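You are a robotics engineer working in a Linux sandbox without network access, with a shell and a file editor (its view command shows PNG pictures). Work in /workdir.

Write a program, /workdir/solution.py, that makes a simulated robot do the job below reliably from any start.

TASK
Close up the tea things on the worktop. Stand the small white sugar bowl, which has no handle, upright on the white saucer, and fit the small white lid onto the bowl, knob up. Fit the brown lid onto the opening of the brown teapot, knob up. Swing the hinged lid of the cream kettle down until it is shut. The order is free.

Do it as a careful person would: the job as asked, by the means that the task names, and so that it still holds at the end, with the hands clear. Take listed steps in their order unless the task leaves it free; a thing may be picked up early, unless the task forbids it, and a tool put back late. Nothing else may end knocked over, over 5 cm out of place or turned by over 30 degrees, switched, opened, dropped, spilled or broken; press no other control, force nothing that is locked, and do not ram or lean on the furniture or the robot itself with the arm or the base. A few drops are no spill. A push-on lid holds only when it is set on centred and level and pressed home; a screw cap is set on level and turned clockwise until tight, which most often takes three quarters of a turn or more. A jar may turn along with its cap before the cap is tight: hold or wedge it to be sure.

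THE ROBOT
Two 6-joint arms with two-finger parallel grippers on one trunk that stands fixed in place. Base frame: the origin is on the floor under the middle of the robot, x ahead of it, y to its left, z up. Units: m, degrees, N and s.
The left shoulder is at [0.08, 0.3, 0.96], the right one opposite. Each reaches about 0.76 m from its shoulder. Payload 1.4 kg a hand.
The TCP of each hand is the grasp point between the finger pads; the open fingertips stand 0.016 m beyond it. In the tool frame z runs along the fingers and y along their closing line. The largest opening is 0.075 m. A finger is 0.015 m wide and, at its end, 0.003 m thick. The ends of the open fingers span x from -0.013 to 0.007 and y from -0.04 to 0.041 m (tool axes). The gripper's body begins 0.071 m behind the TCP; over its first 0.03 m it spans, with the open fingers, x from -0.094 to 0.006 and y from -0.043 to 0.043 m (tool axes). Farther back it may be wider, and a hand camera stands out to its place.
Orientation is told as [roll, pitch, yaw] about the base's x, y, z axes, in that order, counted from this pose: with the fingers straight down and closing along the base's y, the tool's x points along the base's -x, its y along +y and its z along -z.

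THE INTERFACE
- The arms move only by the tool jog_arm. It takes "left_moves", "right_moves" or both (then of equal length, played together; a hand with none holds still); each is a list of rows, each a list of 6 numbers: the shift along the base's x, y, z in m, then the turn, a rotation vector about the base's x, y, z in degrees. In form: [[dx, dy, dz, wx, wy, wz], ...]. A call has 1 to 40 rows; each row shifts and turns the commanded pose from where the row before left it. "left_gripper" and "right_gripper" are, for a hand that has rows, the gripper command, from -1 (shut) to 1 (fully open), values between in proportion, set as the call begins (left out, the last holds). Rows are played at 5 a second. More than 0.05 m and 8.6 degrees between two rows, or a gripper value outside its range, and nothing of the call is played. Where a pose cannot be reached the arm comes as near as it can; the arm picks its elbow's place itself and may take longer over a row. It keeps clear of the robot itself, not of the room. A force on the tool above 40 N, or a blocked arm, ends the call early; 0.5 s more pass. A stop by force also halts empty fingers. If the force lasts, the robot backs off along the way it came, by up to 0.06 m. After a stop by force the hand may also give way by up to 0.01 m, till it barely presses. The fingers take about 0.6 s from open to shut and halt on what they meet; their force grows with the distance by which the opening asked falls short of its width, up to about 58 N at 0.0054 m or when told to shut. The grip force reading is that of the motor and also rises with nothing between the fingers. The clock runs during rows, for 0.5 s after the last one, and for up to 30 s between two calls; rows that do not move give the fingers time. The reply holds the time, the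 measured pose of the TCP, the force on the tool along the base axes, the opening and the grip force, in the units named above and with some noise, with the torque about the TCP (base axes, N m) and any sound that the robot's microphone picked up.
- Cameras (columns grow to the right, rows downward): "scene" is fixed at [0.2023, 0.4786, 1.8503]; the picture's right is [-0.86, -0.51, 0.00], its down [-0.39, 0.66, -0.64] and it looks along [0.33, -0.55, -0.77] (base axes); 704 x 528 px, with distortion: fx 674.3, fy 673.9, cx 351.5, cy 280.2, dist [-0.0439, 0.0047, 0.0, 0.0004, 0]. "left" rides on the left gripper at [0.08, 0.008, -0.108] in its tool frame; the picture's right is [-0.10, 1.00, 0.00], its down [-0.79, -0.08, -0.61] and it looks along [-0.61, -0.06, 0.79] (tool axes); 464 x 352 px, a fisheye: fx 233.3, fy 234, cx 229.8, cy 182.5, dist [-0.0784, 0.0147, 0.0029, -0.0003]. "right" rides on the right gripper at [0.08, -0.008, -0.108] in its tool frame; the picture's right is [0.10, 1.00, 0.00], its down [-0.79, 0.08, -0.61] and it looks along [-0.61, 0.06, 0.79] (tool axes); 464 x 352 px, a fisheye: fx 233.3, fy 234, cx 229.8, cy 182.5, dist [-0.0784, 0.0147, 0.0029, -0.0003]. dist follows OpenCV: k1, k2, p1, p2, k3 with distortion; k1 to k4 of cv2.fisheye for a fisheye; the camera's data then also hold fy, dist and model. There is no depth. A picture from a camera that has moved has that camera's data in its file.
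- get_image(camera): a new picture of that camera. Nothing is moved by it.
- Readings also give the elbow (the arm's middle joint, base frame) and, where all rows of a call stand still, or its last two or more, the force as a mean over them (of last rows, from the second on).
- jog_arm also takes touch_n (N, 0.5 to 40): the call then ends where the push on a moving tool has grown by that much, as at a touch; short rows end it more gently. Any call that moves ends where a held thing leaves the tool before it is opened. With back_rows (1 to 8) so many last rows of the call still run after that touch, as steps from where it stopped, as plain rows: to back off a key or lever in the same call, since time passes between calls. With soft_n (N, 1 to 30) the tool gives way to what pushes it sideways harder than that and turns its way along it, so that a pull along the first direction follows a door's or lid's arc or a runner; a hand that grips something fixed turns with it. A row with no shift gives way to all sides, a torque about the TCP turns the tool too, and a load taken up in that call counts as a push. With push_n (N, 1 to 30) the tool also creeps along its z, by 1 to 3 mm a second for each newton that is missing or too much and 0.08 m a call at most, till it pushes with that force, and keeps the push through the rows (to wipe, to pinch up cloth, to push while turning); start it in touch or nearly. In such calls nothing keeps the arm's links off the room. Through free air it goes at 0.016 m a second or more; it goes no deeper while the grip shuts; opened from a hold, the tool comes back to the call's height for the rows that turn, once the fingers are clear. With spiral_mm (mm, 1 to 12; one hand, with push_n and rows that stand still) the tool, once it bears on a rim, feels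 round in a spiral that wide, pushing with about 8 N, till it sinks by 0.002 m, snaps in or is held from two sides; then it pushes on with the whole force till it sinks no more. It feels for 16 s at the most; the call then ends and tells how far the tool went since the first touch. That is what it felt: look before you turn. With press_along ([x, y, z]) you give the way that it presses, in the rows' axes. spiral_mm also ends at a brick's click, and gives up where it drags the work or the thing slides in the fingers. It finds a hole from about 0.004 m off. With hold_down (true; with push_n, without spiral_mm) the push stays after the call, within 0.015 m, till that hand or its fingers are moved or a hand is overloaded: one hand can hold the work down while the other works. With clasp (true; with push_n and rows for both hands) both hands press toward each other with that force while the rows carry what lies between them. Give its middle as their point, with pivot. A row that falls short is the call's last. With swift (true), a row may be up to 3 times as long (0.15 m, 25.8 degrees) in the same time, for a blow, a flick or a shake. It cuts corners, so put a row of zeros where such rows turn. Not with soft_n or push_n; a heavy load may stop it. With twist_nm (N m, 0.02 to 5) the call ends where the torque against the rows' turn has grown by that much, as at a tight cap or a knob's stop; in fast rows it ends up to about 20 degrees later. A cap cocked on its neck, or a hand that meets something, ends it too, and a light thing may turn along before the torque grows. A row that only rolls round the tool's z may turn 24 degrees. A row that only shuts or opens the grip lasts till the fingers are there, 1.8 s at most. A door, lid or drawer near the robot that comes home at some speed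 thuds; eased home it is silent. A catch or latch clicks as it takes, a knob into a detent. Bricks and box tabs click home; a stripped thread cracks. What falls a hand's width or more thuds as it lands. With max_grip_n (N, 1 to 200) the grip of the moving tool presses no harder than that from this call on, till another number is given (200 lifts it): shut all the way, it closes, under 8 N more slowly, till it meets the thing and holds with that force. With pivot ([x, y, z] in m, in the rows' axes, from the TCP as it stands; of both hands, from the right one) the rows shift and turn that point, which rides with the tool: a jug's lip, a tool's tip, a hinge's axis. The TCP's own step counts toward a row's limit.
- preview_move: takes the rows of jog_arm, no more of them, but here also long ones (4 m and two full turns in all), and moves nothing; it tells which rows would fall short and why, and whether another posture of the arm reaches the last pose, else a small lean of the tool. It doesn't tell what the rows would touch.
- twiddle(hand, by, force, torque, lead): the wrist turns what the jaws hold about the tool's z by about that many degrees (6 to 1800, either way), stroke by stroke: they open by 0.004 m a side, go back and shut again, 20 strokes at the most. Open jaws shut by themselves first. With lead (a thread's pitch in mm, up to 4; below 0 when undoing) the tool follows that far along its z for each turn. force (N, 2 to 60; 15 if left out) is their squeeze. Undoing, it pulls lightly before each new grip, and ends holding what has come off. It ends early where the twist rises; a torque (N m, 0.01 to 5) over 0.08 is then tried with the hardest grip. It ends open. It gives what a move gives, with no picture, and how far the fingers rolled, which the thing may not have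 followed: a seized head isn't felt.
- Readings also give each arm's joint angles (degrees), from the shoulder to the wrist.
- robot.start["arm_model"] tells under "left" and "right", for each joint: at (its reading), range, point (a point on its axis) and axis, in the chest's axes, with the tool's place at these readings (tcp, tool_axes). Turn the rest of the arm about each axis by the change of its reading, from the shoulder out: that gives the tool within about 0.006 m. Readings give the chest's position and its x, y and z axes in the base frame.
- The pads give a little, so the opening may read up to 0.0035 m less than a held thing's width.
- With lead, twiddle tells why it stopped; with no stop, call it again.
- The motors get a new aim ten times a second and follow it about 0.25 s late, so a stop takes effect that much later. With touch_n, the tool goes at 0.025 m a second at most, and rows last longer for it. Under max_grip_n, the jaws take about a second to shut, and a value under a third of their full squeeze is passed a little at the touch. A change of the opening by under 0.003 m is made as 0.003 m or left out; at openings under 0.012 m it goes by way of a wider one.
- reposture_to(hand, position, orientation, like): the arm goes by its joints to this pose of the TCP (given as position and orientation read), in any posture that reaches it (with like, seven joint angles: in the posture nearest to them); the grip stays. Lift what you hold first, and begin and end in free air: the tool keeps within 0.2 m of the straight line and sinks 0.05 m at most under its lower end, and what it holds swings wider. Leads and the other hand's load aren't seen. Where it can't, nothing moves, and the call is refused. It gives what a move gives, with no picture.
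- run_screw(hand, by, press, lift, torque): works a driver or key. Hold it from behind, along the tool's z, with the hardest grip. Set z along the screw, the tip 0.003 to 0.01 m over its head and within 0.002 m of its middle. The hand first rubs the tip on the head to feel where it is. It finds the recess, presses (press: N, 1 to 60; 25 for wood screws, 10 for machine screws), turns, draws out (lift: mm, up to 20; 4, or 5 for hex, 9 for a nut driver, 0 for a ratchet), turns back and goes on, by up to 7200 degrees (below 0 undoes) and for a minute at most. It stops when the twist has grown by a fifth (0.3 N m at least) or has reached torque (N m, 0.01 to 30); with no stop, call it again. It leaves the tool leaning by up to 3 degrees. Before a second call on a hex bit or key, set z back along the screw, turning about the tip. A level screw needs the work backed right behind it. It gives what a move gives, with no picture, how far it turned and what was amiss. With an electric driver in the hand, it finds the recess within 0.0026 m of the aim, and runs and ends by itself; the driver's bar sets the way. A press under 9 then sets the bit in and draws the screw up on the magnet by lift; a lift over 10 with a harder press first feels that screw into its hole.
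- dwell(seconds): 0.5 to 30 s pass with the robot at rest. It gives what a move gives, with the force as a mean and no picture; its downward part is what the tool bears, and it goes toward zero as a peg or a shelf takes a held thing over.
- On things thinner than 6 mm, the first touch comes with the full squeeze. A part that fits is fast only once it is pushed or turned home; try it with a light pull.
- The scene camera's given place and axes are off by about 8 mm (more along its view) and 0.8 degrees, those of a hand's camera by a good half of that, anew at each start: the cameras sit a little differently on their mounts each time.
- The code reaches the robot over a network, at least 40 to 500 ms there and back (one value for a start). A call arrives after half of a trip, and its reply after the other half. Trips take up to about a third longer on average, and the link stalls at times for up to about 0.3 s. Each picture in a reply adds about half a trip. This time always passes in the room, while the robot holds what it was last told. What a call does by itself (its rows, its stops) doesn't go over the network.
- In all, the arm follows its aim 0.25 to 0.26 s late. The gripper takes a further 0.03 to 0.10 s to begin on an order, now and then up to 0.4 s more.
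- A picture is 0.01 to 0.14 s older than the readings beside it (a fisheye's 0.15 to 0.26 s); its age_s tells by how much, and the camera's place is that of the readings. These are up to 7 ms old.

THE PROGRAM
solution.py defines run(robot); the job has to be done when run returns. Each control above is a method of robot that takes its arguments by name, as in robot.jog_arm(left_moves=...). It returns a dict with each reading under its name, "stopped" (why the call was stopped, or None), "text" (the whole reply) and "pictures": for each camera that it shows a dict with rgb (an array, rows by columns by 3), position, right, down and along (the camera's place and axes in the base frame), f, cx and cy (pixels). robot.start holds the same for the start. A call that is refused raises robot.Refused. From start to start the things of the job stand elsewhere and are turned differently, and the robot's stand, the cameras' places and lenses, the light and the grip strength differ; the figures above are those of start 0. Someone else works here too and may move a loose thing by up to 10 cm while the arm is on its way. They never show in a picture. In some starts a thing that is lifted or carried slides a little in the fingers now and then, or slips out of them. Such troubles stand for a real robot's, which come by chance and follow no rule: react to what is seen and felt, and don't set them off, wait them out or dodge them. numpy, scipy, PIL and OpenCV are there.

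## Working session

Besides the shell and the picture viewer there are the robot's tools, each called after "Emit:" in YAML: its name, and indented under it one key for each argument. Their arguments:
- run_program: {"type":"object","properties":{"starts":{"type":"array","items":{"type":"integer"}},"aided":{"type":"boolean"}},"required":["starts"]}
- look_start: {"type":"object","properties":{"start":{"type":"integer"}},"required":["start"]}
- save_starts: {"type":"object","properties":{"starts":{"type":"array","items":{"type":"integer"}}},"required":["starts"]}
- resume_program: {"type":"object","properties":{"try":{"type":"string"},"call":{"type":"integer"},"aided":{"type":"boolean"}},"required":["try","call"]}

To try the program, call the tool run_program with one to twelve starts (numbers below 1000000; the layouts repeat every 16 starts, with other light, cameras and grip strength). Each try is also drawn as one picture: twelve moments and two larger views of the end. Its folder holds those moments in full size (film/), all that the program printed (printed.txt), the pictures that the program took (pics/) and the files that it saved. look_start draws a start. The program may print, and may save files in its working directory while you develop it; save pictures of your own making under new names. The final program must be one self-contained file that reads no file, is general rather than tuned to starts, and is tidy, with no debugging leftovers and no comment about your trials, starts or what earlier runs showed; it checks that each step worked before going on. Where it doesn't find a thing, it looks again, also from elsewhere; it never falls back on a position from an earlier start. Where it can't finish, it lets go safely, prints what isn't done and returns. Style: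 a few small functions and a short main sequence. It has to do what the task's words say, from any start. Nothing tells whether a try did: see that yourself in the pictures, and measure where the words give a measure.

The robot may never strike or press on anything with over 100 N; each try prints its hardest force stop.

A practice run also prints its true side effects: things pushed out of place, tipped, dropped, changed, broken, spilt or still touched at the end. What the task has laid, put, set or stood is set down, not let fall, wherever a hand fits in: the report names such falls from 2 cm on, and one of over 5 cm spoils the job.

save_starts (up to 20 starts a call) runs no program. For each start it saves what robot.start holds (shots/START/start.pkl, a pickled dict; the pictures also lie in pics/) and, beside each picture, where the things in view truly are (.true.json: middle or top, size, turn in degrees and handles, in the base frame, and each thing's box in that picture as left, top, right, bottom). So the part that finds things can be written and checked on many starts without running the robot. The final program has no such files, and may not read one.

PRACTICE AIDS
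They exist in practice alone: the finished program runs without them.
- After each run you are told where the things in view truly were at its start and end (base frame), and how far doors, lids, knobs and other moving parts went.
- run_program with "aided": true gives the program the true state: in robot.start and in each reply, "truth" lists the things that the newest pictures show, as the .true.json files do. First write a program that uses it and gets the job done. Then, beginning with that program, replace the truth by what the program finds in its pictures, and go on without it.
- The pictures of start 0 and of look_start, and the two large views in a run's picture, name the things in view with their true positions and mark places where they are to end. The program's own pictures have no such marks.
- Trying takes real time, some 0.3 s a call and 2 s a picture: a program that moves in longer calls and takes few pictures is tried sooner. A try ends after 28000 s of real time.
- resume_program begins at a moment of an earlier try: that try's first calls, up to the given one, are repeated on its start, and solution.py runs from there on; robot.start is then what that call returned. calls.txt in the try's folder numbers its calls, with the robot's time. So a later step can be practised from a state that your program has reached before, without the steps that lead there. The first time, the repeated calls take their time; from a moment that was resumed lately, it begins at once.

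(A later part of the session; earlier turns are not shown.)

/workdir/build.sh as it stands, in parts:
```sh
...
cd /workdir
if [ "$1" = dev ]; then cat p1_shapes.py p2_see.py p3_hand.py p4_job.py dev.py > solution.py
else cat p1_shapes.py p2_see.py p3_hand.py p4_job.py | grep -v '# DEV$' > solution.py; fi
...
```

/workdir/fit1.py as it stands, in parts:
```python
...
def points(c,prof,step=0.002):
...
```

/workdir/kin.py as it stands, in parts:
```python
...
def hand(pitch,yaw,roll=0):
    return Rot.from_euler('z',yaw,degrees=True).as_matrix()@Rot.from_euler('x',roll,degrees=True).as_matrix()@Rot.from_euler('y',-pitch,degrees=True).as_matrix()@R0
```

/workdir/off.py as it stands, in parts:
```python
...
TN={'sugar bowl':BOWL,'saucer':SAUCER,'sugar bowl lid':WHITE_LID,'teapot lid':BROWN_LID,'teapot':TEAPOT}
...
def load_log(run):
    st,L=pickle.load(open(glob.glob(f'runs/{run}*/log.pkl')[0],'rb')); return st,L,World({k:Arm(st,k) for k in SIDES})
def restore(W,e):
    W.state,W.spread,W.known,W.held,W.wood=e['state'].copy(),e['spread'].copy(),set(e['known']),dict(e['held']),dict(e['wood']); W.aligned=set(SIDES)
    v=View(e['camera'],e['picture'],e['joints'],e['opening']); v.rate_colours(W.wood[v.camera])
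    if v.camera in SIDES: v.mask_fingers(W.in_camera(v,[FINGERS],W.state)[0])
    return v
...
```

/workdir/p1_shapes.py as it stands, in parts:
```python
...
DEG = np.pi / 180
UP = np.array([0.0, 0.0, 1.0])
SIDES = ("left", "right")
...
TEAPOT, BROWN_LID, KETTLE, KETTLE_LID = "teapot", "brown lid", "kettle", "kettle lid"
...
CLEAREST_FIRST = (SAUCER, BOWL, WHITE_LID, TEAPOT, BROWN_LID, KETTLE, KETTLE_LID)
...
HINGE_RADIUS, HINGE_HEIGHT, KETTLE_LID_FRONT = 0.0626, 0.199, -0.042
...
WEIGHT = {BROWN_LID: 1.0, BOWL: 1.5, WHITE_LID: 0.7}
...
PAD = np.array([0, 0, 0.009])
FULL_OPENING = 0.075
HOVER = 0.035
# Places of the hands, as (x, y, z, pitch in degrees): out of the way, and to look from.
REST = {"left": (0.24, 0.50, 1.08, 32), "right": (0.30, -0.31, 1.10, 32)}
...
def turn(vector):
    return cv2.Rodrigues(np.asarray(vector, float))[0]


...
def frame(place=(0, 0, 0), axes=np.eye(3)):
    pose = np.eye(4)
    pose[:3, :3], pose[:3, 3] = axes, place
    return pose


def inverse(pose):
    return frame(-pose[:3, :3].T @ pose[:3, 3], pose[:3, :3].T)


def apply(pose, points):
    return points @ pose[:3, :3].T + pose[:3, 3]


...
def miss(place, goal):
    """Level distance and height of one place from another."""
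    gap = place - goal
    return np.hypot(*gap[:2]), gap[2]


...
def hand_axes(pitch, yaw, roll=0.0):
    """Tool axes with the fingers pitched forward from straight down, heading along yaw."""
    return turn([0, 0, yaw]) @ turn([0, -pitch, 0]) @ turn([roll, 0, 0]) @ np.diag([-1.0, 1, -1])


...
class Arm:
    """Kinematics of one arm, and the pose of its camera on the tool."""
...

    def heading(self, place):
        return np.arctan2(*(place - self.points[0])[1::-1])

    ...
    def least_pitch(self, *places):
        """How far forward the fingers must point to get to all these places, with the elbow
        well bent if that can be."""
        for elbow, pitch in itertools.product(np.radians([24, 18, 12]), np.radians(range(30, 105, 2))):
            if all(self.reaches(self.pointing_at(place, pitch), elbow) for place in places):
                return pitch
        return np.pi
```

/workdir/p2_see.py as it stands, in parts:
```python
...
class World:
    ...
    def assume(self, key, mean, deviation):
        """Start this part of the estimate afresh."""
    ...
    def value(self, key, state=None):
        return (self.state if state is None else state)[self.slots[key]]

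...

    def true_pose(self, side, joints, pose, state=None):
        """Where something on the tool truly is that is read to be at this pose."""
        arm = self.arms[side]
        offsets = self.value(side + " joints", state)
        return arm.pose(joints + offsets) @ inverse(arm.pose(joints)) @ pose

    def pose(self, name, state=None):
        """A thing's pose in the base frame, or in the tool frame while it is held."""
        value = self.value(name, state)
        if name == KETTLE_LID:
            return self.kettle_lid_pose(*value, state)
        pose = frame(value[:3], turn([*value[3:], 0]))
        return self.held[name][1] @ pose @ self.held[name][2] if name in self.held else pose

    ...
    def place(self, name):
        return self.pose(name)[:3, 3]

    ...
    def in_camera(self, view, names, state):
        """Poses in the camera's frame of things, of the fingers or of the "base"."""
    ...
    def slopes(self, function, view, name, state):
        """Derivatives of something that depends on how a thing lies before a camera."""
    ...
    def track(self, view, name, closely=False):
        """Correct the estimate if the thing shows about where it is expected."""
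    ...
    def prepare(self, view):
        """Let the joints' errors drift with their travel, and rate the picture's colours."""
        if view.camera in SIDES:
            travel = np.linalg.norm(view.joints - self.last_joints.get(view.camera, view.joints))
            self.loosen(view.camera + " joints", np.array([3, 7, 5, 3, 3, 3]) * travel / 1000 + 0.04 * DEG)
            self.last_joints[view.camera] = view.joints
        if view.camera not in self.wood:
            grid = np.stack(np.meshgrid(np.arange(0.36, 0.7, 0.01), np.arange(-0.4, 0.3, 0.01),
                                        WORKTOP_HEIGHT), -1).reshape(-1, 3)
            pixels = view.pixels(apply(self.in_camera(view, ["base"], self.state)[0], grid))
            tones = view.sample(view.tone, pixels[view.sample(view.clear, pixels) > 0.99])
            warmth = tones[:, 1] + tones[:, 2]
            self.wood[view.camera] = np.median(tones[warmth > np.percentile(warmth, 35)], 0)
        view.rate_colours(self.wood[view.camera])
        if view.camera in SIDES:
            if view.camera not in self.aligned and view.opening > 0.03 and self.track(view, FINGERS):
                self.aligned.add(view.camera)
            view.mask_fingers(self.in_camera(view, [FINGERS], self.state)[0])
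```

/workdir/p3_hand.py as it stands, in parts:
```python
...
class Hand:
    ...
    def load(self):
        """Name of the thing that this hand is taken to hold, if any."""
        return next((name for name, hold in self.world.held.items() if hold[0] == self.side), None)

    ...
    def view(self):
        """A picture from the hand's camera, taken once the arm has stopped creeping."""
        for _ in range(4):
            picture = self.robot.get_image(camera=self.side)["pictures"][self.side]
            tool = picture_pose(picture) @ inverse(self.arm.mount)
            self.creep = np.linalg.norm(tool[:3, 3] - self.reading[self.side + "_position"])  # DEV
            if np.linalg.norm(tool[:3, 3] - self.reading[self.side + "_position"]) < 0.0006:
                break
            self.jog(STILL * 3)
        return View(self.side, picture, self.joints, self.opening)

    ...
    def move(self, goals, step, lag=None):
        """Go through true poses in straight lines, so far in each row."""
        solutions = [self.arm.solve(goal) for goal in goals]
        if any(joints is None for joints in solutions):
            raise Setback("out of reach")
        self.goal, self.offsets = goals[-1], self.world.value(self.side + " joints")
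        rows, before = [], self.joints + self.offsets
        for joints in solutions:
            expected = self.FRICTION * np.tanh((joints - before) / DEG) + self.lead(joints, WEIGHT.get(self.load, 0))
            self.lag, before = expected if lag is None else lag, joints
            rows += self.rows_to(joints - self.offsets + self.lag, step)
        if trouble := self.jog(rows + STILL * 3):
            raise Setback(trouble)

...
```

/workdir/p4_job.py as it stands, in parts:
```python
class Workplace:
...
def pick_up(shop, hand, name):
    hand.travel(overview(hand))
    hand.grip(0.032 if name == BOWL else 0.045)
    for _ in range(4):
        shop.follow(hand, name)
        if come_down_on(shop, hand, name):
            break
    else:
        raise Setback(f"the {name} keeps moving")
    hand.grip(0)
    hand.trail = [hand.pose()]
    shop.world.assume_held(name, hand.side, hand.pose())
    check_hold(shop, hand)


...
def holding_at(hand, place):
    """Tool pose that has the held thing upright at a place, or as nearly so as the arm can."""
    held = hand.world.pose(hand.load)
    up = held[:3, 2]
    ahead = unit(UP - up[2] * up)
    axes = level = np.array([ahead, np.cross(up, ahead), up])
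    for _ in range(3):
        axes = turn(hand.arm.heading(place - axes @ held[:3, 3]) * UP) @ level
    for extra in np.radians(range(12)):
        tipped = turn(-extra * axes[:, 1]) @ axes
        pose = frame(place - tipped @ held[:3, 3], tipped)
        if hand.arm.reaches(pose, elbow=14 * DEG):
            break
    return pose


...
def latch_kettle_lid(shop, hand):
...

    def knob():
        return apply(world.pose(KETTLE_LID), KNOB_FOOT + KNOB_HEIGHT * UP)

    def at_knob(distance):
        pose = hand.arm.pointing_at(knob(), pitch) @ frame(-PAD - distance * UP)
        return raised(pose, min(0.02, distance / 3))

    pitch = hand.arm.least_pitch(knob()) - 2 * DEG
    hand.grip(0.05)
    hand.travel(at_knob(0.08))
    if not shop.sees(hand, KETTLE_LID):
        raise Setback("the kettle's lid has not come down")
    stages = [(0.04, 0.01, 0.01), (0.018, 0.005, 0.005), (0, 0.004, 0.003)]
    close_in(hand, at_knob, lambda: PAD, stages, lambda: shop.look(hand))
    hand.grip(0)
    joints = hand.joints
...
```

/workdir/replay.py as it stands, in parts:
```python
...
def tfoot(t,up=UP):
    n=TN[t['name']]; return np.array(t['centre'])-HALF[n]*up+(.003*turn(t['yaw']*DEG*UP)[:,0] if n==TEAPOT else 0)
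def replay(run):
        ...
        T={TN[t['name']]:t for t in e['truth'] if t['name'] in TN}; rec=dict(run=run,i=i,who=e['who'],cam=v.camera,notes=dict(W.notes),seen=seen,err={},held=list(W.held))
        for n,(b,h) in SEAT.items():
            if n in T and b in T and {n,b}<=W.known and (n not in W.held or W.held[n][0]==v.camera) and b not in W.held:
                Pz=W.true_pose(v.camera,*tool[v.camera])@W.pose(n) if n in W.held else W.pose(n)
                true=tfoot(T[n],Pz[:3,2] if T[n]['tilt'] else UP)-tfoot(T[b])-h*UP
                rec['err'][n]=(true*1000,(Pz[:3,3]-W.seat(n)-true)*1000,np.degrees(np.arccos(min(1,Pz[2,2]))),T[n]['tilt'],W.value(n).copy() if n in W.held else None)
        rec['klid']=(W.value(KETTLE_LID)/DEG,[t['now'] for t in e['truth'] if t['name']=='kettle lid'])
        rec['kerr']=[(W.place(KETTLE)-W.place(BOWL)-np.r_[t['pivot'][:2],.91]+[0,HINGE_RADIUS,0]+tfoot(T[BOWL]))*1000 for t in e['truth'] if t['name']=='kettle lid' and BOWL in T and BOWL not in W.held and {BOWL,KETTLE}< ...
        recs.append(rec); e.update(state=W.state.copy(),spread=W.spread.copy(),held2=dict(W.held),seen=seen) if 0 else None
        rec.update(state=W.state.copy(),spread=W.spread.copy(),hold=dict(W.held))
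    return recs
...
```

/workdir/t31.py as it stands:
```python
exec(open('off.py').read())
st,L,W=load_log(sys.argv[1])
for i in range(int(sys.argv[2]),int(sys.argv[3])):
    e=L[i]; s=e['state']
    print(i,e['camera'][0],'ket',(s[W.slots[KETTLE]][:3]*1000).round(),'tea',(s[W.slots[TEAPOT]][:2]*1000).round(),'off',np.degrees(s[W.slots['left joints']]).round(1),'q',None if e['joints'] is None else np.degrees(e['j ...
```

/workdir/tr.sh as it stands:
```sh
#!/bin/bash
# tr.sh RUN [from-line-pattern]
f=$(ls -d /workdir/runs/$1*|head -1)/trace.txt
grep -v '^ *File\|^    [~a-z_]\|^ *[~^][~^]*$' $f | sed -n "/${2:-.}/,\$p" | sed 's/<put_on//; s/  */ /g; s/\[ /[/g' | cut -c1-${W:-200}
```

View /workdir/v/a.png

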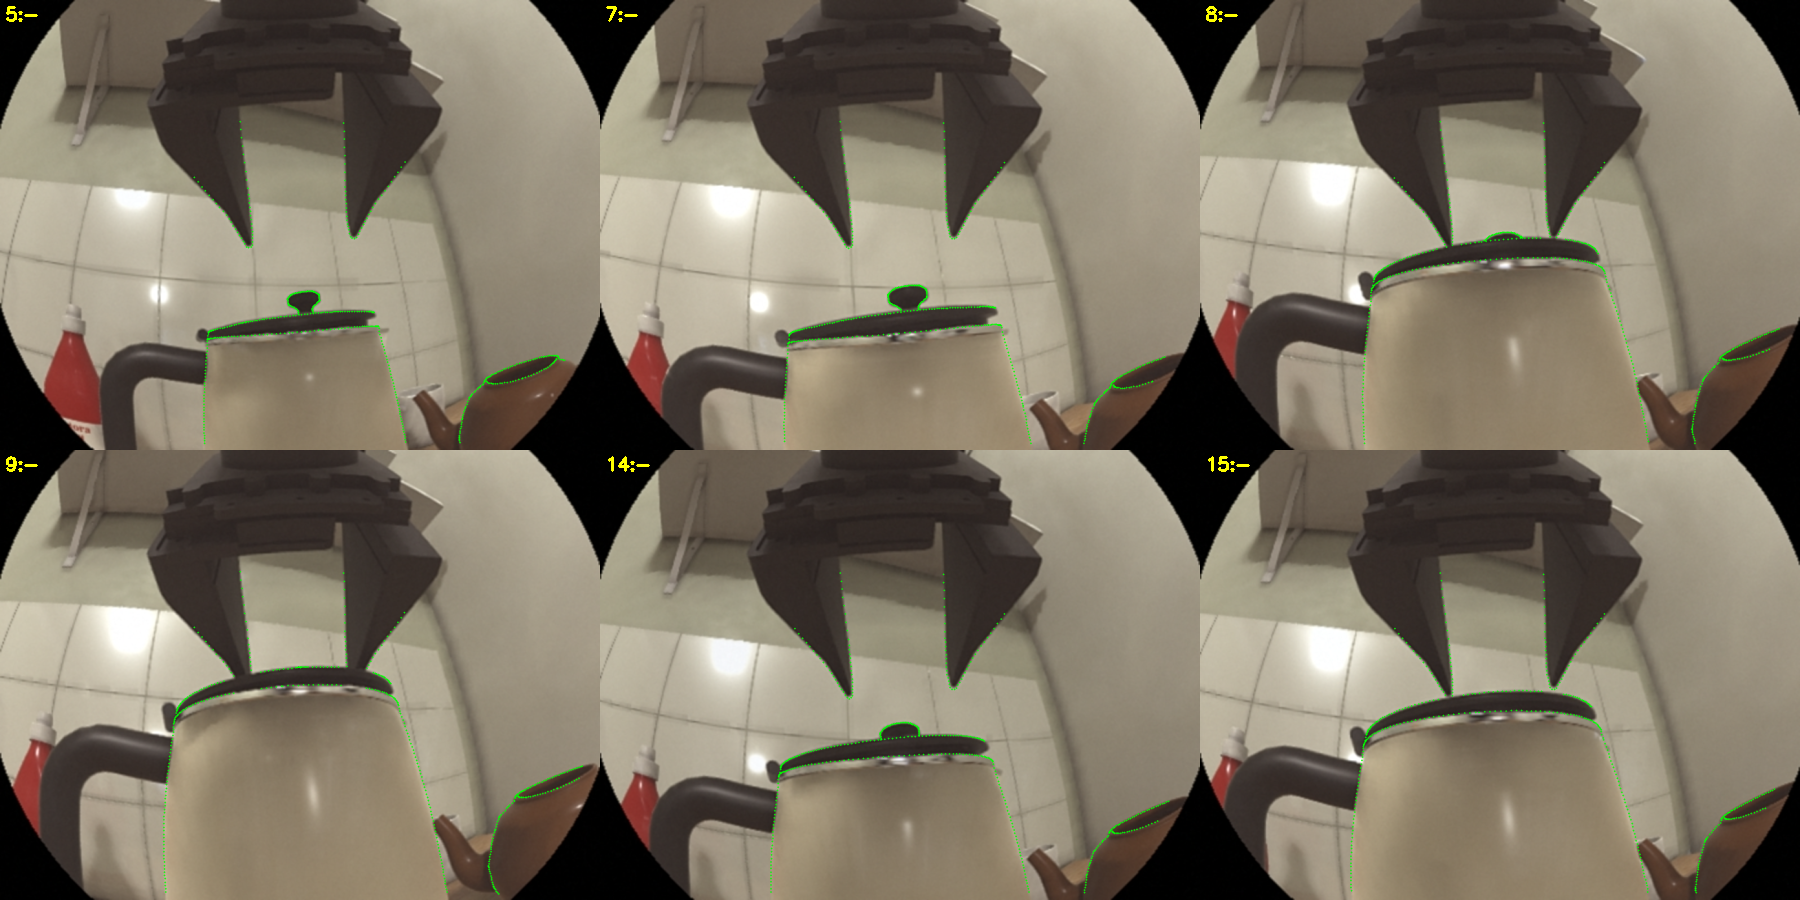

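```bash
cd /workdir && cat > fit4.py <<'E'
# camera poses in the true frame for logged hand looks -> cams4.pkl
exec(open('replay.py').read().split("def replay")[0])
def one(run):
    st,L,W=load_log(run); out=[]; last={}
    for i,e in enumerate(L):
        s=e['camera']
        if s=='scene' or (s in last and np.abs(e['joints']-last[s]).max()<4*DEG): continue
        v=restore(W,e); T={TN[t['name']]:tfoot(t) for t in e['truth'] if t['name'] in TN and t['tilt']<1}
        for t in e['truth']:
            if t['name']=='kettle lid': T[KETTLE]=np.r_[t['pivot'][:2],.91]-[0,HINGE_RADIUS,0]
        names=[n for n in CLEAREST_FIRST if n in T and n in e['seen'] and n not in e['held'] and abs(T[n][2]-.91)<.003 and np.linalg.norm(T[n]-W.place(n))<.05]
        if len(names)<2: continue
        C=inverse(W.in_camera(v,['base'],W.state)[0]); E=np.array([W.place(n)[:2] for n in names]); G=np.array([T[n][:2] for n in names])
        w=1/np.linalg.norm(E-C[:2,3],axis=1)**2; w/=w.sum(); e0,g0=w@E,w@G; a=np.angle((w*((G-g0)@[1,1j])*np.conj((E-e0)@[1,1j])).sum())
        R=turn(a*UP); A=frame(np.r_[g0,0]-R@np.r_[e0,0],R); given=v.pose; v.pose=A@C; v.camera='scene'; W.held={}; W.known=set(names)
        for n in names: W.assume(n,[*T[n][:2],.91,0,0],[.001,.001,3e-4,2e-3,2e-3])
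        W.assume('scene',np.zeros(6),[.004]*3+[.8*DEG]*3)
        if sum(W.track(v,n) for n in names)<2: continue
        sl=W.slots['scene']; last[s]=e['joints']
        out.append(dict(run=run,i=i,side=s,q=e['joints'],given=given,true=inverse(W.in_camera(v,['base'],W.state)[0]),cov=W.spread[np.ix_(sl,sl)],held=[n for n in e['held'] if e['held'][n][0]==s],who=e['who']))
    return {k:st[k] for k in st if k!='pictures'}|{'pictures':{k:{a:b for a,b in p.items() if a!='rgb'} for k,p in st['pictures'].items()}},out
if __name__=='__main__':
    runs=[os.path.basename(r) for p in sys.argv[1:] for r in sorted(glob.glob(f'runs/{p}*'))]
    with Pool(2) as pool: R=pool.map(one,runs)
    pickle.dump(R,open('cams4.pkl','wb')); print([len(r[1]) for r in R])
E
OMP_NUM_THREADS=1 python fit4.py 021 022 023 024
cat > fit5.py <<'E'
exec(open('off.py').read())
R=pickle.load(open('cams4.pkl','rb')); groups=[]
def levers(arm,q):
    links=arm.links(q); P=[apply(l,p) for l,p in zip(links,arm.points)]; tcp=arm.pose(q)[:3,3]; ax=[l[:3,:3]@a for l,a in zip(links,arm.axes)]
    lev=lambda j,p:-np.cross(ax[j],p-P[j])[2]
    return [(1,lev(1,P[2])),(1,lev(2,P[3])),(1,lev(3,tcp)),(2,lev(2,P[3])),(2,lev(3,tcp)),(3,lev(3,tcp))]
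for st,out in R:
    for s in SIDES:
        arm=Arm(st,s); rows=[]
        for o in out:
            if o['side']!=s: continue
            def f(x): return arm.pose(o['q']+x[:6])@inverse(arm.pose(o['q']))@o['given']@frame(x[6:9],turn(x[9:]))
            def res(x): D=inverse(o['true'])@f(x); return np.r_[D[:3,3],Rotation.from_matrix(D[:3,:3]).as_rotvec()]
            rows.append((o,res))
        if len(rows)<6: continue
        x=np.zeros(12); pri=1/np.r_[np.radians([.6,1.7,1.6,2.6,1.6,1.8]),.004,.004,.007,[.3*DEG]*3]
        for it in range(2):
            A=[];b=[];F=[];Wt=[]
            for o,res in rows:
                r=res(x); J=np.transpose([(res(x+1e-6*np.eye(12)[k])-r)/1e-6 for k in range(12)]); w=np.linalg.cholesky(np.linalg.inv(o['cov']+np.diag([5e-4]*3+[.1*DEG]*3)**2)).T
                A.append(w@J); b.append(w@(J@x-r)); Wt.append(w)
                F.append(np.transpose([w@J[:,j]*l for j,l in levers(arm,o['q'])]+[w@J[:,j]*arm.slopes(o['q'])[j,2]*-sum(WEIGHT[n] for n in o['held']) for j in (1,2,3)]))
            x=np.linalg.lstsq(np.vstack(A+[np.diag(pri)]),np.concatenate(b+[np.zeros(12)]),rcond=None)[0]
        groups.append(dict(run=out[0]['run'],side=s,A=np.vstack(A+[np.diag(pri)]),b=np.concatenate(b+[np.zeros(12)]),F=np.vstack(F+[np.zeros((12,9))]),W=Wt,rows=[o for o,_ in rows],arm=arm))
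def solve(cols,G=groups):
    Fs,bs=[],[]
    for g in G:
        Pj=np.eye(len(g['b']))-g['A']@np.linalg.pinv(g['A']); Fs.append(Pj@g['F'][:,cols]); bs.append(Pj@g['b'])
    k=np.linalg.lstsq(np.vstack(Fs),np.concatenate(bs),rcond=None)[0] if cols else np.zeros(0)
    r=[b-F@k for F,b in zip(Fs,bs)]; raw=np.array([np.linalg.solve(w,x[6*i:6*i+6]) for g,x in zip(G,r) for i,w in enumerate(g['W'])])
    return k,np.sqrt(np.mean(np.concatenate(r)**2)),raw.std(0)*np.r_[[1000]*3,[1/DEG]*3]
if __name__=='__main__':
    for cols in ([],[0],[0,1],[0,1,3],[0,1,3,5],[0,1,2,3,4,5],list(range(9))):
        k,c,raw=solve(cols); print(cols,'deg/m',k/DEG,round(c,2),raw)
    for g in groups: k,c,raw=solve([0,1,3,5],[g]); print(g['run'],g['side'],len(g['W']),k/DEG,round(c,2),round(solve([],[g])[1],2))
E
OMP_NUM_THREADS=1 python fit5.py
```

```text
[35, 38, 43, 52, 47, 31, 70, 37, 39, 52, 38, 45, 45, 73, 50, 41, 54, 48, 45, 55]
[] deg/m [] 1.69 [3.14 2.14 2.31 0.4  0.53 0.22]
[0] deg/m [1.9] 1.62 [3.11 2.04 2.22 0.31 0.52 0.22]
[0, 1] deg/m [1.93 3.93] 1.6 [3.11 2.07 2.19 0.3  0.52 0.22]
[0, 1, 3] deg/m [ 1.93  4.99 -1.3 ] 1.6 [3.11 2.07 2.18 0.3  0.52 0.22]
[0, 1, 3, 5] deg/m [ 2.1   4.52 -0.26  1.62] 1.59 [3.11 2.06 2.19 0.31 0.52 0.22]
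[0, 1, 2, 3, 4, 5] deg/m [ 2.06  5.5  -5.65 -1.63  7.26 -1.06] 1.57 [3.11 2.03 2.17 0.3  0.52 0.22]
[0, 1, 2, 3, 4, 5, 6, 7, 8] deg/m [ 1.87  5.88 -5.39 -2.11  6.93 -1.04  0.1  -0.06  0.74] 1.56 [3.1  2.02 2.17 0.28 0.52 0.22]
021_start0 left 22 [ 1.41  5.88  0.91 -1.78] 1.16 1.29
021_start0 right 13 [0.89 2.46 0.07 6.76] 0.95 1.09
021_start1 left 28 [ 1.28  2.48  1.87 -0.11] 1.06 1.14
021_start1 right 10 [ 3.32 -0.35  6.68 -0.92] 0.67 0.93
021_start5 right 38 [ 2.33  7.45 -3.27  4.37] 0.94 1.12
022_start2 left 39 [ 3.7  -4.82 11.79 -1.86] 1.73 2.06
022_start2 right 13 [2.55 4.12 0.91 4.34] 1.4 1.58
022_start3 left 37 [ 2.22  6.3  -0.72  0.93] 0.96 1.14
022_start3 right 10 [ 4.05  1.    7.42 -0.7 ] 0.78 1.12
022_start4 left 9 [1.16 2.77 0.61 3.03] 1.01 1.15
022_start4 right 22 [ 1.2  -3.17  1.91 10.39] 1.76 2.01
022_start6 left 53 [ 1.15 10.25 -6.79 -1.08] 1.21 1.28
022_start6 right 17 [2.62 5.61 1.12 1.7 ] 0.76 1.03
022_start7 left 26 [ 2.35  7.75  0.71 -2.31] 1.24 1.53
022_start7 right 11 [ 2.28  9.95 -1.6   1.08] 1.55 1.66
022_start8 left 25 [ -0.09  13.98 -14.38  -0.46] 1.76 1.81
022_start8 right 14 [ 2.77  4.55 -0.17  5.79] 0.83 1.13
023_start10 left 30 [2.49 3.19 0.51 1.81] 0.78 1.0
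023_start10 right 22 [ 2.07  3.41 -1.29  6.48] 1.32 1.46
023_start11 left 25 [ 1.67  7.68 -1.47  3.18] 0.96 1.11
023_start11 right 13 [1.89 9.64 0.43 7.57] 1.51 1.73
023_start4 left 31 [2.05 3.84 0.44 0.51] 0.96 1.19
023_start4 right 14 [ 1.39 -4.83  4.55  8.38] 1.7 1.91
023_start8 left 31 [ -0.25   9.75 -13.    -1.87] 1.92 1.94
023_start8 right 14 [2.88 0.43 3.4  6.31] 0.7 1.06
023_start9 left 20 [-0.49  4.69  0.14  4.18] 1.44 1.52
023_start9 right 53 [  2.73  24.1  -16.07  -1.65] 2.62 2.79
024_start12 left 36 [ 1.67  5.57 -3.74  0.41] 1.49 1.56
024_start12 right 14 [4.13 0.3  2.84 3.04] 0.59 1.21
024_start13 left 17 [ 0.53  5.   -2.19  0.99] 0.82 0.85
024_start13 right 24 [ 3.38 12.49 -3.97 -1.75] 1.52 1.91
024_start14 left 7 [-1.62  8.41 -7.16  6.19] 1.11 1.28
024_start14 right 47 [ 3.1   5.97 -3.61  1.69] 0.86 1.08
024_start15 left 35 [ 6.37 -2.77 -2.75 -2.31] 3.39 3.71
024_start15 right 13 [3.04 1.43 3.46 1.98] 1.4 1.64
024_start6 left 30 [ 1.19  4.6  -1.48 -0.1 ] 1.38 1.44
024_start6 right 15 [2.61 3.14 1.72 3.26] 0.66 0.93
024_start9 left 13 [-0.47  5.97 -3.13  4.56] 1.39 1.5
024_start9 right 42 [ 2.78 13.12 -9.31 -1.14] 1.65 1.86
```

```bash
cd /workdir && cat > t32.py <<'E'
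exec(open('fit5.py').read().split("if __name__")[0])
k=solve([0,1,5])[0]
for g in groups:
    if (g['run'],g['side']) in (('024_start15','left'),('023_start8','left')):
        Pj=np.eye(len(g['b']))-g['A']@np.linalg.pinv(g['A']); b=g['b']-g['F'][:,[0,1,5]]@k; r=Pj@b; x=np.linalg.pinv(g['A'])@b
        print(g['run'],x[:6]/DEG,x[6:9]*1000,x[9:]/DEG)
        for i,(o,w) in enumerate(zip(g['rows'],g['W'])):
            if i<22: e=np.linalg.solve(w,r[6*i:6*i+6]); print(o['i'],o['who'][:10],(o['q']/DEG).round().astype(int),(e[:3]*1000).round(),(e[3:]/DEG).round(1),round(np.linalg.norm(r[6*i:6*i+6]),1))
E
OMP_NUM_THREADS=1 python t32.py
```

```text
023_start8 [ 0.69  0.33 -1.11  4.52  2.66 -3.45] [5.63 7.62 1.59] [-0.74  0.53  0.4 ]
1 survey [ 20 -11  89  70  90   0] [-4. -3.  0.] [-0.4  0.3 -0.2] 3.0
3 survey [ 22 -14  89  43  87   4] [-4. -7.  1.] [-0.3 -0.1 -0. ] 7.0
5 tip_kettle [19 27 30 68 87  3] [-4. -7. -0.] [-0.8 -0.4  0. ] 6.1
6 tip_kettle [16 30 36 47 87  4] [-5. -6.  1.] [-0.9 -0.6 -0.2] 7.4
7 latch_kett [21 24 65 11 87  3] [-5. -8.  0.] [-1.6 -0.6  0.3] 9.8
8 latch_kett [21 32 53 12 88  4] [-4. -5.  1.] [-1.4 -0.4  0.6] 7.4
10 latch_kett [22 40 45 13 88  4] [-4. -4.  3.] [-0.8 -0.   0.4] 5.3
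11 latch_kett [22 45 38 15 88  4] [-4. -3.  3.] [-0.4 -0.   0.2] 5.3
13 survey [ 20 -12  89  67  88   4] [-4. -2.  1.] [-0.2  0.2 -0.2] 3.3
38 come_down_ [28 42 33 71 87  3] [-1. -1. -1.] [ 0.5  0.2 -0.1] 4.9
39 come_down_ [28 43 40 63 87  3] [-1.  3. -1.] [-0.3  0.2 -0. ] 6.0
40 come_down_ [28 43 46 59 87  3] [-0.  3.  0.] [-0.3  0.  -0. ] 6.1
42 come_down_ [28 39 54 53 87  3] [-1.  4.  1.] [-0.2 -0.1  0.1] 6.9
45 carry<set_ [26 47 28 70 86 12] [-4. -2. -2.] [-0.  -0.4 -0.2] 6.8
46 carry<set_ [52 46 28 71 86 14] [ 3.  0. -0.] [0.5 0.1 0.1] 4.7
48 lower_onto [52 42 44 62 86 13] [3. 2. 1.] [ 0.3  0.  -0.1] 4.5
49 lower_onto [53 39 50 57 86 13] [3. 2. 1.] [ 0.2  0.1 -0.1] 3.9
50 lower_onto [53 37 56 52 87 13] [3. 2. 1.] [ 0.1 -0.  -0. ] 4.5
52 let_go<let [53 31 54 59 87 13] [3. 1. 2.] [0.  0.1 0. ] 4.0
54 survey [ 19 -13  91  65  87   3] [-3. -0.  2.] [ 0.1  0.1 -0.1] 2.9
57 come_down_ [33 15 83 45 87  4] [0. 0. 1.] [-0.2  0.2 -0.1] 2.9
61 come_down_ [ 39   1 100  44  87   4] [ 1. -2.  2.] [-0.   0.1  0. ] 3.3
024_start15 [ 0.51 -2.81 -0.09 -4.16 -0.94 -3.38] [ -7.57 -11.49 -18.17] [0.89 0.31 0.47]
1 survey [ 20 -11  90  70  90   0] [ 1.  5. -1.] [ 0.1  0.4 -0.2] 6.5
3 tip_kettle [18 29 34 67 90  3] [ 3.  2. -1.] [-0.1 -0.   0.1] 3.0
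4 tip_kettle [16 33 37 48 90  3] [ 4.  3. -4.] [-0.1 -0.  -0. ] 4.4
5 latch_kett [21 29 63 13 91  4] [-1.  9. -8.] [-0.3  0.7  0.7] 10.9
6 latch_kett [21 40 45 18 91  4] [-0.  9. -9.] [-0.5  0.6  1. ] 10.6
8 latch_kett [22 52 28 25 91  4] [ -0.   8. -14.] [0.1 1.  0.8] 12.7
9 latch_kett [22 57 19 29 91  4] [  0.   6. -24.] [-0.   0.8  0.7] 20.6
11 survey [ 19 -11  89  75  91   4] [ 3.  3. -0.] [-0.   0.3 -0.3] 6.5
13 latch_kett [22 27 70  4 91  4] [ 2. 10. -8.] [-0.7  0.6  0.8] 12.3
14 latch_kett [22 37 55  8 90  4] [ 1.  9. -7.] [-0.4  0.4  0.7] 11.8
15 latch_kett [22 44 46 11 90  3] [-0. 10. -8.] [-0.1  0.4  0.5] 12.6
16 latch_kett [21 53 32 16 90  4] [ -1.  12. -12.] [-0.6  0.1  1.3] 17.8
18 survey [ 19 -11  89  75  90   3] [2. 4. 0.] [ 0.1  0.3 -0.3] 6.5
40 come_down_ [27 46 31 72 91  4] [-1. -5. -2.] [0.  0.6 0.1] 8.4
41 come_down_ [27 47 35 69 90  3] [-1. -6. -2.] [-0.1  0.5  0.1] 8.5
43 come_down_ [27 47 39 64 90  3] [-1. -5. -2.] [-0.1  0.2  0.2] 7.5
44 come_down_ [27 46 46 59 90  3] [-2. -4. -2.] [-0.1  0.1  0.2] 6.6
47 carry<set_ [25 50 28 71 90 15] [ 3. -9. -4.] [-0.   0.3  0.1] 14.0
48 carry<set_ [49 41 40 68 90 16] [-3. -3.  5.] [0.1 0.6 0.2] 5.6
50 lower_onto [50 40 50 61 90 16] [-3. -4.  4.] [-0.1  0.6  0.2] 6.4
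52 lower_onto [49 39 55 57 90 16] [-4. -4.  4.] [0.1 0.6 0.4] 6.9
53 lower_onto [49 37 60 53 90 16] [-4. -4.  3.] [-0.2  0.6  0.4] 6.7
```

```bash
cd /workdir && sed -e 's/^    return \[(1,lev(1,P\[2\])).*/    return [(1,lev(1,tcp)),(2,lev(2,tcp)),(3,lev(3,tcp)),(1,lev(1,P[3])),(2,lev(2,P[3])),(1,lev(1,P[2]))]/' -e "s/if o\['side'\]!=s: continue/if o['side']!=s or 'latch' in o['who'] or (o['run']=='023_start9' and 23<o['i']<66): continue/" fit5.py | sed '/^if __name__/,$d' > fit6.py; cat >> fit6.py <<'E'
for cols in ([],[0],[0,1],[0,1,2],[3],[3,4],[3,4,2],[3,4,2,5],[0,1,2,6,7,8],[3,4,2,6,7,8]):
    k,c,raw=solve(cols); print(cols,'deg/m',k/DEG,round(c,3),raw)
K=np.array([solve([0,2],[g])[0]/DEG for g in groups]); print(np.median(K,0),K.std(0))
E
OMP_NUM_THREADS=1 python fit6.py
```

```text
[] deg/m [] 1.425 [2.08 1.78 1.52 0.39 0.22 0.2 ]
[0] deg/m [2.06] 1.34 [2.05 1.63 1.43 0.27 0.21 0.2 ]
[0, 1] deg/m [ 2.06 -0.1 ] 1.34 [2.05 1.63 1.43 0.27 0.21 0.2 ]
[0, 1, 2] deg/m [ 2.05  0.4  -0.85] 1.339 [2.05 1.63 1.45 0.27 0.21 0.2 ]
[3] deg/m [2.04] 1.327 [2.03 1.65 1.39 0.27 0.21 0.2 ]
[3, 4] deg/m [1.95 1.98] 1.322 [2.03 1.67 1.39 0.27 0.21 0.2 ]
[3, 4, 2] deg/m [2.22 2.73 2.46] 1.309 [2.03 1.67 1.35 0.26 0.21 0.2 ]
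[3, 4, 2, 5] deg/m [ 4.33  0.59  2.37 -2.16] 1.307 [2.03 1.68 1.33 0.26 0.21 0.2 ]
[0, 1, 2, 6, 7, 8] deg/m [ 1.86  0.46 -1.    0.09 -0.12  1.18] 1.326 [2.04 1.62 1.44 0.26 0.21 0.2 ]
[3, 4, 2, 6, 7, 8] deg/m [ 2.03  2.79  2.23  0.14 -0.18  1.03] 1.298 [2.02 1.66 1.35 0.25 0.21 0.2 ]
[ 1.97 -0.69] [0.67 4.23]
```

```bash
cd /workdir && python - <<'E'
s=open('p2_see.py').read()
s=s.replace('''    def true_pose(self, side, joints, pose, state=None):
        """Where something on the tool truly is that is read to be at this pose."""
        arm = self.arms[side]
        offsets = self.value(side + " joints", state)
        return arm.pose(joints + offsets) @ inverse(arm.pose(joints)) @ pose
''','''    def offsets(self, side, tool, state=None):
        """The errors of an arm's joints; its shoulder sags as the tool goes farther out."""
        reach, _ = miss(tool[:3, 3], self.arms[side].points[0])
        return self.value(side + " joints", state) + [0, SAG * (reach - 0.4), 0, 0, 0, 0]

    def true_pose(self, side, joints, pose, state=None):
        """Where something on the tool truly is that is read to be at this pose."""
        tool = self.arms[side].pose(joints)
        return self.arms[side].pose(joints + self.offsets(side, tool, state)) @ inverse(tool) @ pose
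''')
s=s.replace("np.array([3, 7, 5, 3, 3, 3]) * travel / 1000 + 0.04 * DEG)","0.004 * travel + 0.04 * DEG)")
open('p2_see.py','w').write(s)
s=open('p1_shapes.py').read()
s=s.replace("FULL_OPENING = 0.075\n","FULL_OPENING = 0.075\nSAG = 2 * DEG\n")
s=s.replace('''    def heading(self, place):''','''    def stretch(self, goal):
        """Joints for a pose, with the fingers pitched further forward if it is too far otherwise."""
        for extra in np.radians(range(20)):
            joints = self.solve(goal @ frame(axes=turn([0, -extra, 0])))
            if joints is not None and joints[2] > 13 * DEG:
                return joints
        return None

    def heading(self, place):''')
open('p1_shapes.py','w').write(s)
s=open('p3_hand.py').read()
s=s.replace("solutions = [self.arm.solve(goal) for goal in goals]","solutions = [self.arm.stretch(goal) for goal in goals]")
s=s.replace('''        self.goal, self.offsets = goals[-1], self.world.value(self.side + " joints")
''','''        self.goal, self.offsets = self.arm.pose(solutions[-1]), self.world.offsets(self.side, goals[-1])
''')
s=s.replace("for _ in range(4):\n            picture","for _ in range(3):\n            picture").replace("< 0.0006:","< 0.0014:")
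open('p3_hand.py','w').write(s)
s=open('p4_job.py').read()
s=s.replace("pitch = hand.arm.least_pitch(knob()) - 2 * DEG","pitch = hand.arm.least_pitch(knob())")
open('p4_job.py','w').write(s)
s=open('replay.py').read()
s=s.replace("        recs.append(rec);","        rec['abs']=(W.place(TEAPOT)-tfoot(T[TEAPOT]))[:2]*1000 if TEAPOT in T and TEAPOT in W.known else None\n        recs.append(rec);")
s+='''    print('abs drift',[np.max([np.linalg.norm(r['abs']) for r in recs[3:] if r['abs'] is not None]).round() for recs in R])\n'''
open('replay.py','w').write(s)
E
python - <<'E'
exec(open('/workdir/p1_shapes.py').read())
print(hand_axes(40*DEG,0).round(3)[:,2], (hand_axes(40*DEG,0)@turn([0,-5*DEG,0])).round(3)[:,2], hand_axes(45*DEG,0).round(3)[:,2])
E
export OMP_NUM_THREADS=1; python replay.py 024 2>&1 | cut -c1-200; sed -i 's/^SAG = 2 \* DEG/SAG = 0 * DEG/' p1_shapes.py;  python replay.py 024 2>&1 | cut -c1-200; sed -i 's/^SAG = 0 \* DEG/SAG = 2 * DEG/' p1_shapes.py
```

```text
[ 0.643  0.    -0.766] [ 0.707  0.    -0.707] [ 0.707  0.    -0.707]
brown lid held near 44 mean [ 1.1 -0.1 -0.  -0. ] sd [1.3 0.6 4.6 0.5] worst [-2.3 -1.9 30.   0.2] ('0249', 25)
   est height -0.2 -1.2 0.9
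brown lid seated 342 mean [ 1.2 -0.4 -1.2  0.9] sd [1.  0.6 0.4 0.6] worst [ 4.7 -3.5 -1.1  0.2] ('02415', 40)
sugar bowl held near 24 mean [ 0.5 -0.   0.3 -0. ] sd [0.6 0.4 0.6 0.3] worst [ 1.6 -0.2 -0.5 -0.2] ('0249', 78)
   est height 0.1 -0.3 1.5
sugar bowl seated 192 mean [0.3 0.  0.6 0.1] sd [0.5 0.4 0.3 0.4] worst [ 2.9  1.2 -1.5 -3.9] ('02414', 93)
white lid held near 60 mean [ 0.2 -0.1 -0.5 -0.1] sd [0.6 0.6 0.6 0.5] worst [-2.4 -1.   1.8 -0.9] ('02414', 93)
   est height -0.3 -0.9 0.4
white lid seated 30 mean [ 0.3 -0.1 -0.3  0.7] sd [0.5 0.7 0.4 0.1] worst [ 0.4 -1.6 -0.9  0.6] ('02413', 78)
kettle step: lid seen 0.98 kettle seen 0.89 angle err [0.2 0.1 0.4 0.3 0.8 0.3]
kettle err at 3rd look [[[-0.0, 1.0]], [[-1.0, 3.0]], [[-1.0, 1.0]], [[1.0, 2.0]], [[-1.0, 0.0]], [[-0.0, 4.0]]]
mean quality 0.7994 shifted 31 of 2624
abs drift [np.float64(9.0), np.float64(15.0), np.float64(13.0), np.float64(35.0), np.float64(8.0), np.float64(24.0)]
brown lid held near 44 mean [ 1.1 -0.1  0.  -0. ] sd [1.3 0.6 4.6 0.5] worst [-2.4 -1.9 30.   0.2] ('0249', 25)
   est height -0.2 -1.1 0.7
brown lid seated 342 mean [ 0.9 -0.3 -1.2  1.5] sd [0.9 0.6 0.4 0.8] worst [-0.9 -0.6 -1.3  3.3] ('02415', 34)
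sugar bowl held near 24 mean [ 0.6  0.   0.1 -0.1] sd [0.6 0.4 0.6 0.3] worst [ 1.5 -0.2 -0.4 -0.3] ('0249', 78)
   est height 0.1 -0.6 1.3
sugar bowl seated 192 mean [0.3 0.  0.5 0.1] sd [0.5 0.4 0.3 0.4] worst [ 2.9  1.2 -1.6 -3.9] ('02414', 93)
white lid held near 60 mean [ 0.2 -0.  -0.6 -0.1] sd [0.6 0.6 0.6 0.5] worst [-2.4 -1.   1.8 -0.9] ('02414', 93)
   est height -0.3 -1.0 0.3
white lid seated 30 mean [ 0.3 -0.1 -0.3  0.7] sd [0.5 0.7 0.4 0.1] worst [ 0.4 -1.7 -1.   0.6] ('02413', 78)
kettle step: lid seen 0.98 kettle seen 0.89 angle err [0.3 0.3 0.4 0.3 0.8 0.3]
kettle err at 3rd look [[[-0.0, 1.0]], [[-1.0, 3.0]], [[-1.0, 1.0]], [[1.0, 2.0]], [[-1.0, 0.0]], [[-0.0, 4.0]]]
mean quality 0.7993 shifted 29 of 2622
abs drift [np.float64(9.0), np.float64(14.0), np.float64(12.0), np.float64(35.0), np.float64(7.0), np.float64(24.0)]
```

```bash
cd /workdir && W=170 ./tr.sh 024_start9 "held brown" | sed -n 1,50p; python t31.py 024_start9 1 16
```

```text
 held brown lid to seat [-216.1 -103.2 -108.2] tilt [-0.7 -0.3] TRUE [-219 -99 -108] 0 inhand [-0.3 0.1 0.1] [0.2 -0.7]
#128 t231 r travel<carry p [412 -329 1085] o [0 -46 -5] w19.0 
 look22 r sau+71,95 sug+60,87 tea+54,92 bro+41,85 ket+50,82 kl+48,94 miss [1.5 0.8 1.7] c0.2 
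 held brown lid to seat [-215.1 -102.7 37. ] tilt [-0.5 -0.2] TRUE [-217 -99 37] 0 inhand [-0.8 0.1 0.4] [0.2 -0.5]
#130 t240 r travel<carry p [627 -234 1068] o [0 -45 7] w18.9 
#131 t242 r travel<carry p [627 -234 1068] o [0 -45 7] w18.9 
 look23 r sug+42,66>68 tea+49,76 bro+57,90 ket+52,72>70 kl+33,86 miss [2.5 6. -18.7] c0.3 
 held brown lid to seat [-4.6 0.2 16.1] tilt [1.5 1. ] TRUE [-5 0 16] 2 inhand [-0.8 0. 0.4] [-0.3 -0.9]
 look24 r sug+42,71>71 tea+56,79 bro+65,88 ket+52,73>73 kl+46,89 miss [2.8 6.4 -18.8] c0.3 
 held brown lid to seat [-4.6 0.2 16. ] tilt [1.4 1. ] TRUE [-5 0 16] 2 inhand [-0.7 0. 0.3] [-0.3 -0.9]
#134 t245 r nudge<lower_onto_seat p [630 -234 1095] o [0 -49 6] w18.9 
 look25 r tea-26,12>0 bro+57,70>68 ket-22,40>0 kl-11,0 miss [0.1 0.7 16.6] c0.4 
 held brown lid to seat [1.5 0.5 44.7] tilt [-3.1 0.1] TRUE [3 2 15] 3 inhand [-0.8 -0.1 0.3] [-0.3 -1. ]
#136 t248 r travel<set_down p [624 -239 1078] o [0 -46 6] w18.9 
#138 t250 r view<follow p [624 -239 1075] o [0 -45 6] w18.9 
 look26 r sug+37,56>56 tea+59,65>81 bro+64,93 ket+48,62>63 kl+48,89 miss [-0.1 4.6 -5.9] c0.2 SAGGED
 held brown lid to seat [1.4 -1. 29. ] tilt [-0.2 0.4] TRUE [0 -1 30] 1 inhand [-0.7 0. 0.4] [-0.3 -1.5]
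#140 t252 r travel<carry p [624 -240 1082] o [1 -46 6] w18.9 
 look27 r sug+34,56>53 tea+64,79 bro+57,93 ket+50,68>68 kl+56,93 miss [0.6 -0.8 0.3] c0.2 
 held brown lid to seat [2.3 -1.8 35.4] tilt [-1.1 -0.1] TRUE [0 -2 37] 0 inhand [-0.8 0. 0.4] [-0.3 -1.5]
#142 t254 r travel<carry p [624 -238 1081] o [0 -46 7] w18.9 
 look28 r sug-26,16>47 tea-30,21>34 bro+60,93 ket+42,43>53 kl-5,0 miss [1.4 -1. -0.5] c0.2 
 held brown lid to seat [1.7 -1.3 34.5] tilt [-1.1 0.1] TRUE [-6 -3 36] 1 inhand [-0.8 0. 0.4] [-0.3 -1.5]
#145 t256 r view<lower_onto_seat p [624 -238 1078] o [0 -46 7] w18.9 
 look29 r sug+42,72>75 tea+56,74>79 bro+52,94 ket+47,42>61 kl-26,15 miss [-4.6 -2. -8.5] c0.2 SAGGED
 held brown lid to seat [-6.3 -2.9 26.3] tilt [1.1 0.8] TRUE [-8 -3 27] 0 inhand [-0.8 0. 0.4] [-0.3 -1.5]
#147 t258 r nudge<lower_onto_seat p [626 -236 1094] o [2 -48 7] w18.9 
 look30 r sug+41,62>62 tea+68,74>76 bro+55,93 ket+45,61>61 kl-32,26 miss [-3.1 0.9 15.6] c0.1 
 held brown lid to seat [-2.3 1.3 43.9] tilt [-1.7 -0.5] TRUE [-5 1 45] 3 inhand [-0.8 0. 0.4] [-0.3 -1.5]
#149 t261 r nudge<lower_onto_seat p [629 -236 1079] o [2 -47 7] w18.9 
 look31 r sug+40,73>75 tea+57,67>71 bro+56,93 ket+47,58>60 kl-24,13 miss [-1.1 1.4 -0.3] c0.2 
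 held brown lid to seat [-1.2 1.4 27.8] tilt [-0.4 -0.1] TRUE [-3 1 28] 1 inhand [-0.8 0. 0.4] [-0.4 -1.5]
#151 t266 r nudge<lower_onto_seat p [630 -236 1071] o [2 -47 7] w18.9 
 look32 r sug+43,67>71 tea+41,73>73 bro+37,93 ket+49,57>56 kl-10,0 miss [0.3 0.8 6.1] c0.2 
 held brown lid to seat [1. 0.9 22.2] tilt [-0.9 -0.2] TRUE [0 1 22] 1 inhand [-0.7 0. 0.3] [-0.3 -1.5]
#153 t268 r nudge<lower_onto_seat p [630 -237 1065] o [1 -47 7] w18.9 
 look33 r sug+41,70>69 tea+49,69>70 bro+51,91 ket+49,59>61 kl-15,0 miss [0.7 -0. 0. ] c0.5 
 held brown lid to seat [0.9 -0. 16. ] tilt [-0.2 0.1] TRUE [1 0 16] 1 inhand [-0.7 0.1 0.3] [-0.3 -1.2]
#155 t272 r nudge<lower_onto_seat p [632 -237 1050] o [1 -47 7] w18.9 
 look34 r sug+40,60>60 tea+57,57>74 bro+29,80 ket+49,60>60 kl-13,0 miss [2. -0. 3.7] c0.2 
 held brown lid to seat [4.5 0.1 0.9] tilt [-0.9 0. ] TRUE [3 0 1] 1 inhand [-0.6 0.1 0.4] [-0.4 -1.4]
#157 t274 r grip<let_go p [631 -237 1051] o [1 -47 7] w38.9 
#158 t277 r travel<let_go p [606 -239 1075] o [1 -48 7] w38.9 
 look35 r sug+48,72>80 tea+52,68>73 bro+43,77 ket+50,70>69 kl+34,81 miss [1. -0.7 2.9] c0.2 
#160 t280 r travel<let_go p [583 -242 1096] o [1 -48 7] w38.9 
 look36 r sug+63,85 tea+46,71>74 bro+32,76 ket+53,75>75 kl+48,96 miss [-0.1 0.7 1.9] c0.3 
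 LEFT brown lid to seat [5.6 0.5 0.5] tilt [1.5 -0.3] TRUE [3 0 1] 0
#162 t281 r grip<withdraw p [583 -242 1096] o [1 -48 7] w38.9 
#163 t287 r travel<withdraw p [292 -316 1102] o [1 -29 -4] w38.9 
#164 t288 r grip<withdraw p [292 -316 1102] o [1 -29 -4] w75.0 
1 l ket [700.  11. 910.] tea [ 636. -224.] off [-0.5  0.9 -0.3  1.9  2.5  1.5] q [ 20 -11  90  70  90   0] [[0.7, 0.062, 1.109]]
2 r ket [705.  10. 910.] tea [ 641. -225.] off [-0.4  1.6 -0.9  1.7  2.6  1.8] q [ 12 -13  91  70  90   0] [[0.7, 0.062, 1.109]]
3 l ket [705.  10. 910.] tea [ 641. -225.] off [-0.7  1.8 -1.   1.8  2.5  1.5] q [ 22 -14  89  44  87  -2] [[0.7, 0.062, 1.109]]
4 r ket [704.  10. 910.] tea [ 640. -224.] off [-0.7  1.6 -0.9  1.9  2.5  1.5] q [ 20 -12  88  50  90   1] [[0.7, 0.062, 1.109]]
5 l ket [704.  10. 910.] tea [ 639. -225.] off [-0.7  1.2 -0.9  1.9  2.4  1.2] q [24 25 37 58 87 -2] [[0.7, 0.062, 1.109]]
6 l ket [703.  11. 910.] tea [ 638. -225.] off [-0.2  1.1 -0.6  2.1  2.5  1.3] q [22 37 25 49 87 -2] [[0.7, 0.062, 1.109]]
7 l ket [702.  11. 910.] tea [ 638. -224.] off [-0.3  1.3 -1.   2.4  2.6  1.4] q [25 26 70 -1 87 -1] [[0.7, 0.061, 1.109]]
8 l ket [701.  12. 910.] tea [ 636. -223.] off [-0.5  1.1 -1.   2.5  2.4  1.3] q [25 34 57  1 88 -1] [[0.7, 0.061, 1.109]]
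9 l ket [700.  12. 910.] tea [ 636. -223.] off [-0.6  1.  -1.   2.6  2.4  1.3] q [25 35 57  1 88 -1] [[0.7, 0.061, 1.109]]
10 l ket [698.  14. 910.] tea [ 635. -223.] off [-0.7  0.9 -0.9  2.8  2.4  1.3] q [26 42 49  2 88 -1] [[0.7, 0.061, 1.109]]
11 l ket [697.  14. 910.] tea [ 635. -222.] off [-0.6  0.8 -0.8  3.   2.4  1.4] q [26 48 40  6 88 -2] [[0.7, 0.061, 1.109]]
12 s ket [696.  13. 910.] tea [ 635. -223.] off [-0.4  0.7 -0.8  3.   2.9  1.4] q None [[0.697, 0.062, 1.109]]
13 l ket [696.  13. 910.] tea [ 635. -222.] off [-0.6  0.4 -0.5  2.7  2.7  1.7] q [ 20 -11  90  68  87  -2] [[0.697, 0.062, 1.109]]
14 r ket [697.  14. 910.] tea [ 635. -221.] off [-0.7  0.4 -0.5  2.7  2.7  1.7] q [ 11 -11  90  73  90   0] [[0.697, 0.062, 1.109]]
15 r ket [697.  14. 910.] tea [ 635. -222.] off [-0.7  0.3 -0.5  2.7  2.7  1.7] q [ 11 -11  89  74  90   0] [[0.697, 0.062, 1.109]]
```

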